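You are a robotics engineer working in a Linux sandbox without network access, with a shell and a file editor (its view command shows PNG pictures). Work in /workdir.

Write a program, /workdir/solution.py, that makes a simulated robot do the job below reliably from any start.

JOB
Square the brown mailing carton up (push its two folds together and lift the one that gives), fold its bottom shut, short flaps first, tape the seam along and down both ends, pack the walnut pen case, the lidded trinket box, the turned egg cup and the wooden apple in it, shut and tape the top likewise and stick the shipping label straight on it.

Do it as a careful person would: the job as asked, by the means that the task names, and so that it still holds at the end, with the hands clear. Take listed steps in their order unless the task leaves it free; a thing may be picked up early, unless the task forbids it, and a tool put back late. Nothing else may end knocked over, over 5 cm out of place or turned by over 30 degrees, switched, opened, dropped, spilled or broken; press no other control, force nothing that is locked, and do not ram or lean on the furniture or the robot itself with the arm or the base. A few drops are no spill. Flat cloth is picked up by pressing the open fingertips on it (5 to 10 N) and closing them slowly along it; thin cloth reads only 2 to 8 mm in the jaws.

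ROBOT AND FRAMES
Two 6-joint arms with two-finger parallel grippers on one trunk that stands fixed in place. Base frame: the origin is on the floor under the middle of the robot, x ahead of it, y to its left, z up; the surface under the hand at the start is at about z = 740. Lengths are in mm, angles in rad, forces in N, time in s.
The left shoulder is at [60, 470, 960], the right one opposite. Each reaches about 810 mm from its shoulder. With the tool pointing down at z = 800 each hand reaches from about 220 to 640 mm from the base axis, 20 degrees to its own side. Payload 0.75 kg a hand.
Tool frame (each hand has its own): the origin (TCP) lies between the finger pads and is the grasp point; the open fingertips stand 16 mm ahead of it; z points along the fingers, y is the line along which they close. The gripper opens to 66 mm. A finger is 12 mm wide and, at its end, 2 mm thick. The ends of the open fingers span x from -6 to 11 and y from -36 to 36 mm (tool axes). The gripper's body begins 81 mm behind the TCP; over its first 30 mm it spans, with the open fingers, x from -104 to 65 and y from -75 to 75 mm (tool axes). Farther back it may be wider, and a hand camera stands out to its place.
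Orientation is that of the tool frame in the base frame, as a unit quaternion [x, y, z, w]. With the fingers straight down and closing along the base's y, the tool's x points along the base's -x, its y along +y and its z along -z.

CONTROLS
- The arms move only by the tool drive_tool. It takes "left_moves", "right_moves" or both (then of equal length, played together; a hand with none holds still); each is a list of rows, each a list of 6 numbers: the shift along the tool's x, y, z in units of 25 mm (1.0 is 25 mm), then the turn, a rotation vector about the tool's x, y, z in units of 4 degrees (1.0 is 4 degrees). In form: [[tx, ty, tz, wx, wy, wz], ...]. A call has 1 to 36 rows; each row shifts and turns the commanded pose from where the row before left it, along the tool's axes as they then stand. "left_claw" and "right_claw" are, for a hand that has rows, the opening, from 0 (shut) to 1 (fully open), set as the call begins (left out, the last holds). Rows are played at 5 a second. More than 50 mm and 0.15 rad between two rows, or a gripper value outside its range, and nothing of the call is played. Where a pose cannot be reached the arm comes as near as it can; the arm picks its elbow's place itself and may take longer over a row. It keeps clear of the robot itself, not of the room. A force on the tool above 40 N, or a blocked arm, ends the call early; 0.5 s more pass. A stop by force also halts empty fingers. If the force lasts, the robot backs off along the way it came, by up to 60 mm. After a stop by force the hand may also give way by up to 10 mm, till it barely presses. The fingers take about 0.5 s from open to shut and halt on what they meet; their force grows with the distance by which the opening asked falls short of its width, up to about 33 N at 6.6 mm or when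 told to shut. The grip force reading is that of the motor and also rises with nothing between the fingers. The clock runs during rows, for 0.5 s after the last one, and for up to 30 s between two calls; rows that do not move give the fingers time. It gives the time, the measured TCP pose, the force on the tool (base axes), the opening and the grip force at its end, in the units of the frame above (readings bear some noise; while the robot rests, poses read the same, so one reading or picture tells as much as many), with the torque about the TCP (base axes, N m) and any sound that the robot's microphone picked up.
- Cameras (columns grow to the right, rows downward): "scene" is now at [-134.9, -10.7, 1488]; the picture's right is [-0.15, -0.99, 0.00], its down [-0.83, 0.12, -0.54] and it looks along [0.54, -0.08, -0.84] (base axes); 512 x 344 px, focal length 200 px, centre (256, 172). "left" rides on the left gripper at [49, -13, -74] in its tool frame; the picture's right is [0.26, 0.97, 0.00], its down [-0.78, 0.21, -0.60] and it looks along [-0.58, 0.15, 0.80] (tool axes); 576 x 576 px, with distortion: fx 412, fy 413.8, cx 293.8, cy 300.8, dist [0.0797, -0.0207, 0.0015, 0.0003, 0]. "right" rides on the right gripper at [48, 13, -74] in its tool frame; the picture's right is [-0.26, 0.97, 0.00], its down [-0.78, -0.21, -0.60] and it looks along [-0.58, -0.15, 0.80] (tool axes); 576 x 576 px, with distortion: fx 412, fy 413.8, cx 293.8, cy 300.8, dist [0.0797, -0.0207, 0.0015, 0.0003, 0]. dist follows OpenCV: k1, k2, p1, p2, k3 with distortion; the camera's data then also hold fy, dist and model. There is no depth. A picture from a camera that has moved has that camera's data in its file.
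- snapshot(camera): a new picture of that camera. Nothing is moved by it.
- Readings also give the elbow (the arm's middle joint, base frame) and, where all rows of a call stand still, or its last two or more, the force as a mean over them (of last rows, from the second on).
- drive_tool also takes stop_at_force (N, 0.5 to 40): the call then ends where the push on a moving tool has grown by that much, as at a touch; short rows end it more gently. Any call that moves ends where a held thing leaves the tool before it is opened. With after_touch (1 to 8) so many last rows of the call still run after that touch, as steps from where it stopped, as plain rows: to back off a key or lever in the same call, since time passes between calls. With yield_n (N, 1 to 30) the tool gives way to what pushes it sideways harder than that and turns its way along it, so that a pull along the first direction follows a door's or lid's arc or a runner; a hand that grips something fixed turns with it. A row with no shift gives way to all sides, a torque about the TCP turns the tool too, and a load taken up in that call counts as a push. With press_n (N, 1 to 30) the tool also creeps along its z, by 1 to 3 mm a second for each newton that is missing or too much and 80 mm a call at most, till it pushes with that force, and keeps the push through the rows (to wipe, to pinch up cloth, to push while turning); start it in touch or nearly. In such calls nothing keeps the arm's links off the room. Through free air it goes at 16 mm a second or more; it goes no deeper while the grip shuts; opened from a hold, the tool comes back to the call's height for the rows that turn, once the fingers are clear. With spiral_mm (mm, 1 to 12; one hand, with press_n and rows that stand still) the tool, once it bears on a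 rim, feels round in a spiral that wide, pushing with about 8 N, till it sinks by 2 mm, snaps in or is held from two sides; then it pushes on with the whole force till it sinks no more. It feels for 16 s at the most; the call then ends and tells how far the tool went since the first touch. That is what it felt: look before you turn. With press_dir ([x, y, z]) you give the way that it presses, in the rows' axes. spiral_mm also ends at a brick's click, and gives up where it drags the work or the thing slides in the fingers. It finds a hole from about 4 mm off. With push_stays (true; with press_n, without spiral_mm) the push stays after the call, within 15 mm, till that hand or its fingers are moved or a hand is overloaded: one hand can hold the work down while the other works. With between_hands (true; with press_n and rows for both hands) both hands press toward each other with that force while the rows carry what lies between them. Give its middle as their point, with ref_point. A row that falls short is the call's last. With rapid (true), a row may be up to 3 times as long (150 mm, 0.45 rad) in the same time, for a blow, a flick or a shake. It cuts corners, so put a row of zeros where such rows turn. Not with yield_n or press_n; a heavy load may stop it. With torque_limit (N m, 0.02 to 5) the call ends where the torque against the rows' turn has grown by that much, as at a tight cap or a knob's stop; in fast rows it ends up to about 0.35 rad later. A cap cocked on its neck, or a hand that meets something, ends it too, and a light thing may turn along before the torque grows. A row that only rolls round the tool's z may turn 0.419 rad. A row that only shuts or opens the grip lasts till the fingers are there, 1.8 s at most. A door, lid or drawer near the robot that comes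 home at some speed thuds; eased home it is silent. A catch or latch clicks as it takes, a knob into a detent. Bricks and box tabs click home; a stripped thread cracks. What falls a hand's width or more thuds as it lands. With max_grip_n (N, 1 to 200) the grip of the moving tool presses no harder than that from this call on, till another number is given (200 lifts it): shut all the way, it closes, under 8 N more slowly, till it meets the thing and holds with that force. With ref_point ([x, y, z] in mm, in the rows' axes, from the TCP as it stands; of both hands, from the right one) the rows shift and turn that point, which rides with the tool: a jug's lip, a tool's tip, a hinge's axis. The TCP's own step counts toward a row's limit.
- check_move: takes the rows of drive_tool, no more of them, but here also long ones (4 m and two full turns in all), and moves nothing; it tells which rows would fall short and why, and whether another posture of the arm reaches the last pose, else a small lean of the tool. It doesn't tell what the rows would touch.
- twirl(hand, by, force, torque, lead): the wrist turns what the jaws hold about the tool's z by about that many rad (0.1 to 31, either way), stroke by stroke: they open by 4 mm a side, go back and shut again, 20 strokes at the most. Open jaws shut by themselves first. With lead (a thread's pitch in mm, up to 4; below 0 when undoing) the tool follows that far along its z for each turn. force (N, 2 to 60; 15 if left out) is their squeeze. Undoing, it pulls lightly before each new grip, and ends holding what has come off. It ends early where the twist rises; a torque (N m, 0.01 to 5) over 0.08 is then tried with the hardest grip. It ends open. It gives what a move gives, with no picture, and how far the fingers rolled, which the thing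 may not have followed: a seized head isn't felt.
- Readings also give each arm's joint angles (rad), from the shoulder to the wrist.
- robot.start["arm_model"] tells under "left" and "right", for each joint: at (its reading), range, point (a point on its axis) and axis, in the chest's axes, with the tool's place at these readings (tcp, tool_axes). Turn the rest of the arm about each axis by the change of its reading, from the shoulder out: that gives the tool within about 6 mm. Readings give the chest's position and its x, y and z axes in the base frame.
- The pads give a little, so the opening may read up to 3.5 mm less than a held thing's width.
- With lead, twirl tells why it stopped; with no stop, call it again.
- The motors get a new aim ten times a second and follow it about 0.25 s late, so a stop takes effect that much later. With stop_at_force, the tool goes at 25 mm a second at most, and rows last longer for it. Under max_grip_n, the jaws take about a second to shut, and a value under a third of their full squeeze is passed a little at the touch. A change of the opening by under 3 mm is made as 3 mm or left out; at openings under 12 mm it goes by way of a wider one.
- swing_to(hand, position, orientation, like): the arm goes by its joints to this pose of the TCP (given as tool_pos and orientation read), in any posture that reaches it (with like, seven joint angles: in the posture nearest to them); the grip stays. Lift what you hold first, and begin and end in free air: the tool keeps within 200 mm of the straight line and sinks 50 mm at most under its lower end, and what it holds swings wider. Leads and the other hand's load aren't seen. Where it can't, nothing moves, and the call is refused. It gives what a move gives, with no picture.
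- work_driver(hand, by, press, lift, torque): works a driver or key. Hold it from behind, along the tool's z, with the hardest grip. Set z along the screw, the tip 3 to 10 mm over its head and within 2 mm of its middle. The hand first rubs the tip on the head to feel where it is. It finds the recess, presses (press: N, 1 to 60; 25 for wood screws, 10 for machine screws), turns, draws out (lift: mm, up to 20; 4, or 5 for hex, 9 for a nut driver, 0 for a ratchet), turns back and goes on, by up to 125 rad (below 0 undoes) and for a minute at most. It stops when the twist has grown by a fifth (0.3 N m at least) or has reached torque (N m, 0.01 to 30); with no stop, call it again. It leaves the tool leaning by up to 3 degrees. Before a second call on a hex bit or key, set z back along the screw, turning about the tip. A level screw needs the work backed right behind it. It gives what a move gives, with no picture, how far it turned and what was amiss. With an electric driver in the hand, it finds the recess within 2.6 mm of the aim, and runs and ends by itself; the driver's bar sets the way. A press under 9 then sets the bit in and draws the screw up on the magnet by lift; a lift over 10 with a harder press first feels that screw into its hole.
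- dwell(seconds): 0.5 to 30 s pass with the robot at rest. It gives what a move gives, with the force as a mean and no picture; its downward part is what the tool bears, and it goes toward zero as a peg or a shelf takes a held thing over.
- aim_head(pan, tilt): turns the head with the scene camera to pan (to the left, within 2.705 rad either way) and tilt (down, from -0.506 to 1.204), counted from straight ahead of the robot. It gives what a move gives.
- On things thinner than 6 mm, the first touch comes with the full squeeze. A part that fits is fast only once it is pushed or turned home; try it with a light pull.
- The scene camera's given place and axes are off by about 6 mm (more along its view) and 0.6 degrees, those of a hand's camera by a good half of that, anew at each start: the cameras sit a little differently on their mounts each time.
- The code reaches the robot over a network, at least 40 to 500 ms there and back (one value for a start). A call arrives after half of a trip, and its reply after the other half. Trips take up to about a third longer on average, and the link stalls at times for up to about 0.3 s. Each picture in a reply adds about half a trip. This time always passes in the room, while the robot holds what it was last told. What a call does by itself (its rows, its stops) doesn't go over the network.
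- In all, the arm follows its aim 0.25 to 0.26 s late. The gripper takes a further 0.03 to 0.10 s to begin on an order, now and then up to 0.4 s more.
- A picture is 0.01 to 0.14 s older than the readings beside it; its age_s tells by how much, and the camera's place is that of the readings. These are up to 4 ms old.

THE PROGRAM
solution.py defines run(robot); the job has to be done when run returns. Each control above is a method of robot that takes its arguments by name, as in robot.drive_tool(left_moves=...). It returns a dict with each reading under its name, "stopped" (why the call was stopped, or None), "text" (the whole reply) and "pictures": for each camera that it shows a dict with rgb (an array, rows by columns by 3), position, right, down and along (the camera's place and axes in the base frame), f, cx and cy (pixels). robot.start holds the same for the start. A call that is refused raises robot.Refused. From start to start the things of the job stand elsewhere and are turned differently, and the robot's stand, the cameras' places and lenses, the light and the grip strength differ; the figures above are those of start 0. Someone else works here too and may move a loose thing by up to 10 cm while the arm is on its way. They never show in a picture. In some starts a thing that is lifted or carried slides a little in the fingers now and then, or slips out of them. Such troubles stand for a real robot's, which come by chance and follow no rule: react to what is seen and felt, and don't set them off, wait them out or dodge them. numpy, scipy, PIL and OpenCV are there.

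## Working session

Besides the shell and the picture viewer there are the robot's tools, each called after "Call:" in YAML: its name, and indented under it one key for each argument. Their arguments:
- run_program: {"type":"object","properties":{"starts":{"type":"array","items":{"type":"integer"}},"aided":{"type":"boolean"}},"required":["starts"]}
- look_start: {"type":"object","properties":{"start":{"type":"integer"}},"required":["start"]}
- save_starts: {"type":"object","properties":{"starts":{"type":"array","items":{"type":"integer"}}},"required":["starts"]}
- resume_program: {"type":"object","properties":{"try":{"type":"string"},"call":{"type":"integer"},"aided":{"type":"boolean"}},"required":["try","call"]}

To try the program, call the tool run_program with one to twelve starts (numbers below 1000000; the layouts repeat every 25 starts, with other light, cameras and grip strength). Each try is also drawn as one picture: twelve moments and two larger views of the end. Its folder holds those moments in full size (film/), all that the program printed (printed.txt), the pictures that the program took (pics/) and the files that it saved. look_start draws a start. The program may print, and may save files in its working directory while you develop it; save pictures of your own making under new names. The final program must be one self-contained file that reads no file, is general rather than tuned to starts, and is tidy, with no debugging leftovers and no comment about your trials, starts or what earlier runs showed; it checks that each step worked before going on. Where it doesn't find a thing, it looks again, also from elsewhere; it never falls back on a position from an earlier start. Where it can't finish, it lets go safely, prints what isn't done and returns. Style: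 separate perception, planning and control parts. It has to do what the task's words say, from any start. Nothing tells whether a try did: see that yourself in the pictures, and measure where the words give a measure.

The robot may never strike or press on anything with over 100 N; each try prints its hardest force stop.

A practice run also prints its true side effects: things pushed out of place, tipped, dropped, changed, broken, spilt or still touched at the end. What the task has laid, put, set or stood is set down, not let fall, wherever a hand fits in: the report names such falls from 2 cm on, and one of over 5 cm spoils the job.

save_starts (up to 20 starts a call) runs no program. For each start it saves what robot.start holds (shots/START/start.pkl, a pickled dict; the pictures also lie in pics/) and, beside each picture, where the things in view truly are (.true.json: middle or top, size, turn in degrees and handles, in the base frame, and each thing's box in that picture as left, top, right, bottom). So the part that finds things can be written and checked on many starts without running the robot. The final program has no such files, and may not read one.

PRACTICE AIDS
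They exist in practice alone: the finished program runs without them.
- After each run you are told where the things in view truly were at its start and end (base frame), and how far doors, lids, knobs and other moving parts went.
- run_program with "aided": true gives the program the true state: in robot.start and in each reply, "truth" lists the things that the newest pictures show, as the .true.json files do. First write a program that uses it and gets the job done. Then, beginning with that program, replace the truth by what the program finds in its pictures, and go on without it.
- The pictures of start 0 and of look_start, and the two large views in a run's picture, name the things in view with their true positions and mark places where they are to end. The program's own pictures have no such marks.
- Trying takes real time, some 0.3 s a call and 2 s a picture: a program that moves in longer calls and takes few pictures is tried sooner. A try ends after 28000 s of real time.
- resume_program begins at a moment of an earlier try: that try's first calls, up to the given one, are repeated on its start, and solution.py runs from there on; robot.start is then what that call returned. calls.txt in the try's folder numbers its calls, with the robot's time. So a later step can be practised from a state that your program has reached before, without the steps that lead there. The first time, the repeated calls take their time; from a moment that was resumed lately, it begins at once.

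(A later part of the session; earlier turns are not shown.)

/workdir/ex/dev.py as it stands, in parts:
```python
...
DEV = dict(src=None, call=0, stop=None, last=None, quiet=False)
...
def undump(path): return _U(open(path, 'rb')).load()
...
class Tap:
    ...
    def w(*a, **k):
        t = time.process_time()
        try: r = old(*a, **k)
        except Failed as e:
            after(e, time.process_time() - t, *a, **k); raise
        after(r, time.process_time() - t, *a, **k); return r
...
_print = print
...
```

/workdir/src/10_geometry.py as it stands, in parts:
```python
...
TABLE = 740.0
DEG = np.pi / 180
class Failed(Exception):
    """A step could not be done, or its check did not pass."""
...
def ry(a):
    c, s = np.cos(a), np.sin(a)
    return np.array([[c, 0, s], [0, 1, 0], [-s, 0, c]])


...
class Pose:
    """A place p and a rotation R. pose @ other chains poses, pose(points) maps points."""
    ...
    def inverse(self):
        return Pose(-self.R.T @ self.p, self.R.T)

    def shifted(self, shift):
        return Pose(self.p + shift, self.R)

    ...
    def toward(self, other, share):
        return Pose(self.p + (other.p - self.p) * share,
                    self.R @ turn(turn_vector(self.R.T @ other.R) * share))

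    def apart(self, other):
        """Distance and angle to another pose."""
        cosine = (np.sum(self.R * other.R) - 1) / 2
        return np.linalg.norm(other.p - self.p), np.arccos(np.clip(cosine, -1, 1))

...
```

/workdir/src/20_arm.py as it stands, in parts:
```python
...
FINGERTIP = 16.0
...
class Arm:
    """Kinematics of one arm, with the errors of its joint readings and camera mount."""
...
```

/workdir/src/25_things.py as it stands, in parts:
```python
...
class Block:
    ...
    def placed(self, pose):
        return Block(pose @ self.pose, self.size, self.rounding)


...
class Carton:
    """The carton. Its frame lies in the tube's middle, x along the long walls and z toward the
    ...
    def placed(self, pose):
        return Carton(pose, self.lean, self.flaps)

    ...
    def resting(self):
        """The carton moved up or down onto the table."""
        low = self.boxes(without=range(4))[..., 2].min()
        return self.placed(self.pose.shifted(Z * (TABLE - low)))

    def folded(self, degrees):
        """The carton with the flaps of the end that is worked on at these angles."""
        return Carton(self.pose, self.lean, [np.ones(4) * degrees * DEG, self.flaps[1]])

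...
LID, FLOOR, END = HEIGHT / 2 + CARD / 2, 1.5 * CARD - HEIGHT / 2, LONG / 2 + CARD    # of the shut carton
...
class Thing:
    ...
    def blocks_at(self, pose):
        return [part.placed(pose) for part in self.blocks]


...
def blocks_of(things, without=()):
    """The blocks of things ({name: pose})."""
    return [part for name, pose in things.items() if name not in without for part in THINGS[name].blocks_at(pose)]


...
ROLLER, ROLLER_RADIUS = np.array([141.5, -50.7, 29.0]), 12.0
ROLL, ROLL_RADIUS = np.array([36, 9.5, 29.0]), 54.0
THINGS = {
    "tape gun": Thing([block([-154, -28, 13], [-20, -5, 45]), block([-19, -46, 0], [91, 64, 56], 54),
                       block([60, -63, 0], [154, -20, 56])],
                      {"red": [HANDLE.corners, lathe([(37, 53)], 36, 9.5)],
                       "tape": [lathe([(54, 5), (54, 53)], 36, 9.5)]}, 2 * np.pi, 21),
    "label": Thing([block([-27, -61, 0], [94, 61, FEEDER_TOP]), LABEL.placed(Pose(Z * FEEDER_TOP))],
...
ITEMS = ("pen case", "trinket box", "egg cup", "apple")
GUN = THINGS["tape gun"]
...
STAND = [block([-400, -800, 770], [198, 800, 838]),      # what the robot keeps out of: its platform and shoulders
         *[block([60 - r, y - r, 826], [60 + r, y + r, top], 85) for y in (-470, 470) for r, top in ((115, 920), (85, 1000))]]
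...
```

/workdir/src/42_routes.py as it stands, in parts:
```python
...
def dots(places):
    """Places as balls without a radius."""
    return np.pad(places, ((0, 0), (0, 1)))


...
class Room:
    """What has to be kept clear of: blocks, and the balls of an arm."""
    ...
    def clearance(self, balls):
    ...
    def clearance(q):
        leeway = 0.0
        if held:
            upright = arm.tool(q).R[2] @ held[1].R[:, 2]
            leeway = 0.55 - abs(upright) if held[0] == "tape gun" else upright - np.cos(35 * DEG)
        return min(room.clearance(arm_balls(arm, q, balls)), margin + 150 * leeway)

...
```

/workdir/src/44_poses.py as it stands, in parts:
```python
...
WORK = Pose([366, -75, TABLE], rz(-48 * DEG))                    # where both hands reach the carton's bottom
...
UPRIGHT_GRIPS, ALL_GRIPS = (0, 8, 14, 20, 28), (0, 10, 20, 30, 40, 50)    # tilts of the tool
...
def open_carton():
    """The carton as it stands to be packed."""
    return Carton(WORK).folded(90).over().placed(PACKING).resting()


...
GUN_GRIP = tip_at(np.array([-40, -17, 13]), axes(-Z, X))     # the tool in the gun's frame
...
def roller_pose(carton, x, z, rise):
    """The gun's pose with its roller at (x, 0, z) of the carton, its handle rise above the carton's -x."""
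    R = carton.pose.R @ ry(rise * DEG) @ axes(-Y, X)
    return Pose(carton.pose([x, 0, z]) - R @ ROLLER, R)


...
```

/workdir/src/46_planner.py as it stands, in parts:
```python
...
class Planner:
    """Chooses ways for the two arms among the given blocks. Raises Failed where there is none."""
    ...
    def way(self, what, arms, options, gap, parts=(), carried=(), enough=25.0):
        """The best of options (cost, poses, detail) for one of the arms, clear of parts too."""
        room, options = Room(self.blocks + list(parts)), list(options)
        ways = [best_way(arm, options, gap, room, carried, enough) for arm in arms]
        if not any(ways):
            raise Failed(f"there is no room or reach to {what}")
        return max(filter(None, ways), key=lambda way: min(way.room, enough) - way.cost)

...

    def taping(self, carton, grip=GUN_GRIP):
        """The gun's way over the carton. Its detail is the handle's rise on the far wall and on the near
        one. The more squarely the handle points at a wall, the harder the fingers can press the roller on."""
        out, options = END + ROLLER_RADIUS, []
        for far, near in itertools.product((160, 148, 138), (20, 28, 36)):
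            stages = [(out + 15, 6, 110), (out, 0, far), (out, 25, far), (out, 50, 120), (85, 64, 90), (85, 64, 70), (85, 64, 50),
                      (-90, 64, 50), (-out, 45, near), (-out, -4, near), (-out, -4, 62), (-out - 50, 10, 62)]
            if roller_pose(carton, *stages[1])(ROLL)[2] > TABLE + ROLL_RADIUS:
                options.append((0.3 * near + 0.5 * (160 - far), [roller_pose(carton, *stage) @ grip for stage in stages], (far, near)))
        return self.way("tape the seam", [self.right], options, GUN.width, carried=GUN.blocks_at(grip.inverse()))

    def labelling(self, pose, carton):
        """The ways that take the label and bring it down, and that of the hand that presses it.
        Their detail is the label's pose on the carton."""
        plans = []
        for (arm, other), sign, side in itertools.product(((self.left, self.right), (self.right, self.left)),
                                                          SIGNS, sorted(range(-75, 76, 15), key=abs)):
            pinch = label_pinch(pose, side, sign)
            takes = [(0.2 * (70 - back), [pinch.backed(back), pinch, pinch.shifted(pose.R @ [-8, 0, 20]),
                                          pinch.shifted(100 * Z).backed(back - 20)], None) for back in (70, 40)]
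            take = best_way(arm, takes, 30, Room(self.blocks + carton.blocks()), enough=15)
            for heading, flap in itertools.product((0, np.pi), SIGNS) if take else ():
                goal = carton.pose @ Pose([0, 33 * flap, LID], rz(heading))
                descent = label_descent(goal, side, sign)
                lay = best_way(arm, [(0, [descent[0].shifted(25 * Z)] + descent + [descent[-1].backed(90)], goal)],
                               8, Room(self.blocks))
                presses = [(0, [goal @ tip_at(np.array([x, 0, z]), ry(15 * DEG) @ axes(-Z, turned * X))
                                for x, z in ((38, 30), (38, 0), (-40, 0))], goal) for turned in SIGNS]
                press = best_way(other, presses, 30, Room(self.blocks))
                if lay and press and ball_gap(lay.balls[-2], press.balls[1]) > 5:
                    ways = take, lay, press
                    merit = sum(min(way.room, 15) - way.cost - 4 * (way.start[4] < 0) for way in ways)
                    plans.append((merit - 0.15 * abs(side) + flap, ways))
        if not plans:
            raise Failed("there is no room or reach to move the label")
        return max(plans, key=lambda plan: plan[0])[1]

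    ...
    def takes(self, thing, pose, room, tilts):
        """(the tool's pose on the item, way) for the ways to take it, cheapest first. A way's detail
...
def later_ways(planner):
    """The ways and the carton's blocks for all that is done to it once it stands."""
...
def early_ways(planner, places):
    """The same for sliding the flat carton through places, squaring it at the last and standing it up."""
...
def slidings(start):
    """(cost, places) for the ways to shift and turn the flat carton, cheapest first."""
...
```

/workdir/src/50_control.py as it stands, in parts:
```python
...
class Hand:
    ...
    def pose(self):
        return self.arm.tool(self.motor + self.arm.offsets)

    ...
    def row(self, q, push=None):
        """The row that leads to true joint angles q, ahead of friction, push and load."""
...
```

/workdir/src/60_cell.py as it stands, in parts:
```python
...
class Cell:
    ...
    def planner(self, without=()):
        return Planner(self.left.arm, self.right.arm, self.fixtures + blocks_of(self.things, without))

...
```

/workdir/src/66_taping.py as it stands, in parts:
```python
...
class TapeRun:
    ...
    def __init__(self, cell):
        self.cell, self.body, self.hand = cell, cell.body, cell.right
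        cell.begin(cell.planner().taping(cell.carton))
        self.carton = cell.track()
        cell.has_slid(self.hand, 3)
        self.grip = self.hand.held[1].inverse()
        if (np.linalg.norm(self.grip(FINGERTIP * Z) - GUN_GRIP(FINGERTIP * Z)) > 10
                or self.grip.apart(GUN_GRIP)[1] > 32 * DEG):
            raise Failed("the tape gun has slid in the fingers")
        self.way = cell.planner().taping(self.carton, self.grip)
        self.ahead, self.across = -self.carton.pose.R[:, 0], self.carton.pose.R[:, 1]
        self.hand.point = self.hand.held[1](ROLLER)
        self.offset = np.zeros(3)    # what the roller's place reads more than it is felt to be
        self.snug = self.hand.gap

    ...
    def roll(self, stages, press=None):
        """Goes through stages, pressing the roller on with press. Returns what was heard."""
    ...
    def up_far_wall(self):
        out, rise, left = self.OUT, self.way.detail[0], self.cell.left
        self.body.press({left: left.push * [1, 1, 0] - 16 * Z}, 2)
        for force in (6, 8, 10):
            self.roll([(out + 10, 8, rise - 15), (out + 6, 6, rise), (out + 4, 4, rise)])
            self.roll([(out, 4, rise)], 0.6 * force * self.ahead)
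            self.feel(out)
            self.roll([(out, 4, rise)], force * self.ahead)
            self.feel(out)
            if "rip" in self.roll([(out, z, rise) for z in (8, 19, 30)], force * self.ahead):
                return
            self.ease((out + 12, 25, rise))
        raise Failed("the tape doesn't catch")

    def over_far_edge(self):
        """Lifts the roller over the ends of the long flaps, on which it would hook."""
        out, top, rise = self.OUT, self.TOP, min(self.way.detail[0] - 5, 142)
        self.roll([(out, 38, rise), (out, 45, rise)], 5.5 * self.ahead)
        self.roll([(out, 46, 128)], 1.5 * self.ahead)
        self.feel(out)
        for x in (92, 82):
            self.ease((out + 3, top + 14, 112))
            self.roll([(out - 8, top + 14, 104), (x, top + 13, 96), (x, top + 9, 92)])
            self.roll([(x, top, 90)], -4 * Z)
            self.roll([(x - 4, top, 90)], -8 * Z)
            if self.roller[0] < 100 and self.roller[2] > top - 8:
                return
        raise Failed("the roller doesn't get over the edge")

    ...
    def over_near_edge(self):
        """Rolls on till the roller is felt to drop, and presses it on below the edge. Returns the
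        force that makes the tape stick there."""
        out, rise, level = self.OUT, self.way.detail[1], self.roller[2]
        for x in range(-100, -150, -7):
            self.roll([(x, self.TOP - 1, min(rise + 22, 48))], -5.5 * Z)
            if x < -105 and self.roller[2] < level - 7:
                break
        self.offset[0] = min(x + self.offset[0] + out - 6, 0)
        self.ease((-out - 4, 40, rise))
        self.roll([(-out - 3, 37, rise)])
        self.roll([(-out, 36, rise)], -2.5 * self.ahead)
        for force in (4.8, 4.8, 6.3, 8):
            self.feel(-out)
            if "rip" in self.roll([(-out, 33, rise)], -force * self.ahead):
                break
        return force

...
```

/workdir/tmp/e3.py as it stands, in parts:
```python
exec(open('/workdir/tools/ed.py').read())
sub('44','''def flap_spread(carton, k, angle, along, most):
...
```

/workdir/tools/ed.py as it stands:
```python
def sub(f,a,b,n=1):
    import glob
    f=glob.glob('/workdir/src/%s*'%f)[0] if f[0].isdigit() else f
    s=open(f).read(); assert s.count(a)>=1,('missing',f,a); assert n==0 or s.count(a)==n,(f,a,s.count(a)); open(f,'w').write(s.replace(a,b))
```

```bash
cd /workdir && cat > tmp/e1.py <<'EOF'
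exec(open('/workdir/tools/ed.py').read())
s=open('/workdir/src/46_planner.py').read()
a=s.index('    def taping(self'); b=s.index('    def labelling')
new='''    def taping(self, carton, grip=GUN_GRIP):
        """The gun's way over the carton. Its detail is the handle's rise on the far wall and on the near
        one, and the grip to reckon with: a twist of the gun may be left as it is, wholly or in part.
        The more squarely the handle points at a wall, the harder the fingers can press the roller on."""
        out, options = END + ROLLER_RADIUS, []
        for far, near, share in itertools.product((160, 148, 138), (12, 20, 26, 31, 36), (0, 0.3, 0.6)):
            R = grip.toward(GUN_GRIP, share).R
            reckoned = Pose(ROLLER - R @ grip.inverse()(ROLLER), R)
            stages = [(out + 15, 8, 110), (out, 2, far), (out, 25, far), (out, 50, 120), (90, 76, 92), (85, 64, 70), (85, 64, 50),
                      (-90, 64, 50), (-out, 40, near), (-out, 2, near), (-out, 2, 62), (-out - 50, 14, 62)]
            if roller_pose(carton, *stages[1])(ROLL)[2] > TABLE + ROLL_RADIUS:
                cost = 1.2 * (near - 12) + 0.5 * (160 - far) + 2 * reckoned.apart(grip)[1] / DEG + share
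                options.append((cost, [roller_pose(carton, *stage) @ reckoned for stage in stages], (far, near, reckoned)))
        return self.way("tape the seam", [self.right], sorted(options, key=lambda option: option[0]), GUN.width,
                        carried=GUN.blocks_at(grip.inverse()), enough=12)

'''
open('/workdir/src/46_planner.py','w').write(s[:a]+new+s[b:])
sub('66','''        self.grip = self.hand.held[1].inverse()
        if (np.linalg.norm(self.grip(FINGERTIP * Z) - GUN_GRIP(FINGERTIP * Z)) > 10
                or self.grip.apart(GUN_GRIP)[1] > 32 * DEG):
            raise Failed("the tape gun has slid in the fingers")
        self.way = cell.planner().taping(self.carton, self.grip)
''','''        grip = self.hand.held[1].inverse()
        if np.linalg.norm(grip(FINGERTIP * Z) - GUN_GRIP(FINGERTIP * Z)) > 10 or grip.apart(GUN_GRIP)[1] > 20 * DEG:
            raise Failed("the tape gun has slid in the fingers")
        self.way = cell.planner().taping(self.carton, grip)
        self.far_rise, self.near_rise, self.grip = self.way.detail
''')
sub('66','out, rise, left = self.OUT, self.way.detail[0], self.cell.left','out, rise, left = self.OUT, self.far_rise, self.cell.left')
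sub('66','min(self.way.detail[0] - 5, 142)','min(self.far_rise - 5, 142)')
sub('66','self.way.detail[1]','self.near_rise',2)
sub('66','self.roll([(x, self.TOP - 1, min(rise + 22, 48))], -5.5 * Z)','self.roll([(x, self.TOP - 1, 44)], -5.5 * Z)')
EOF
python3 tmp/e1.py; cat > tmp/t5.py <<'EOF'
exec(open('/workdir/tools/rp.py').read())
DEV['quiet']=True
L,R=Arm('left'),Arm('right')
for nm,c0 in (('bottom',Carton(WORK).resting().folded(90)),('top',open_carton().folded(90))):
  for d in ([0,0,0],[-15,-12,0],[15,12,0]):
    c=c0.placed(c0.pose.shifted(d)); row=[]
    for tw in (-15,-8,0,5,10,18):
        grip=GUN_GRIP@Pose(FINGERTIP*Z)@Pose(R=ry(tw*DEG))@Pose(-FINGERTIP*Z)
        try: w=Planner(L,R,STAND).taping(c,grip); row.append('%d/%d left%.0f r%.0f'%(*w.detail[:2],w.detail[2].apart(grip)[1]/DEG,w.room))
        except Failed: row.append('--')
    _print(nm,d,' | '.join(row))
left,right,fixtures,table,things,start=undump('/workdir/tmp/args7.pkl')
fixed=['label','tape gun']
P=Planner(left,right,fixtures+blocks_of({n:things[n] for n in fixed}))
try: later_ways(P); _print('later ok')
except Failed as e: _print('later',e)
bare = Planner(left, right, fixtures + blocks_of(things, ITEMS))
_print('stuck',[name for name in ITEMS if not any(bare.takes(THINGS[name], things[name], Room(bare.blocks), ALL_GRIPS))])
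for cost,places in slidings(start)[:6]:
    try:
        ways,blocks=early_ways(P,places); _print([(p.p[:2]) for p in places],[round(w.room) for w in ways],[round(Room(blocks).clearance(dots(things[n](THINGS[n].skin)))) for n in fixed])
    except Failed as e: _print([(p.p[:2]) for p in places],e)
EOF
python3 tmp/t5.py
```

```text
bottom [0, 0, 0] 160/12 left0 r10 | 160/12 left0 r13 | 160/12 left0 r16 | 160/12 left0 r18 | 160/12 left6 r18 | 160/12 left0 r2
bottom [-15, -12, 0] 160/12 left0 r10 | 160/12 left0 r13 | 160/12 left0 r16 | 160/12 left0 r18 | 160/12 left6 r18 | 160/12 left0 r3
bottom [15, 12, 0] 160/12 left0 r10 | 160/12 left0 r13 | 160/12 left0 r16 | 160/12 left0 r18 | 160/12 left6 r18 | 160/12 left0 r1
top [0, 0, 0] 148/36 left0 r1 | 148/36 left0 r8 | 148/36 left0 r17 | 148/31 left0 r8 | 148/31 left0 r13 | 148/31 left5 r16
top [-15, -12, 0] 148/36 left0 r1 | 148/36 left0 r8 | 148/36 left0 r11 | 148/31 left0 r8 | 148/31 left0 r11 | 148/31 left5 r9
top [15, 12, 0] 148/36 left0 r1 | 148/36 left0 r8 | 148/36 left0 r17 | 148/31 left0 r8 | 148/31 left0 r13 | 148/31 left5 r16
later ok
stuck []
[array([ 392.3, -214.6])] [17, 29, 3] [3, 132]
[array([ 392.3, -214.6]), array([ 402., -170.])] [17, 49, 7, 60] [3, 100]
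[array([ 392.3, -214.6]), array([ 390., -200.])] [17, 37, 2, 60] [3, 91]
[array([ 392.3, -214.6]), array([ 402., -185.])] [17, 39, 7, 60] [-1, 95]
[array([ 392.3, -214.6]), array([ 390., -185.])] [17, 45, 2, 60] [1, 96]
[array([ 392.3, -214.6]), array([ 402., -200.])] [17, 31, 7, 60] [3, 90]
```

```bash
cd /workdir && ls && wc -l src/*
```

```text
__pycache__
ex
pics
runs
shots
solution.py
src
start0
tmp
tools
   117 src/10_geometry.py
   110 src/20_arm.py
   170 src/25_things.py
   209 src/30_camera.py
   116 src/32_calibration.py
   172 src/34_finding.py
    94 src/40_paths.py
   175 src/42_routes.py
   158 src/44_poses.py
   372 src/46_planner.py
   253 src/50_control.py
   187 src/60_cell.py
   217 src/62_handling.py
   255 src/64_carton.py
   199 src/66_taping.py
   114 src/70_job.py
  2918 total
```

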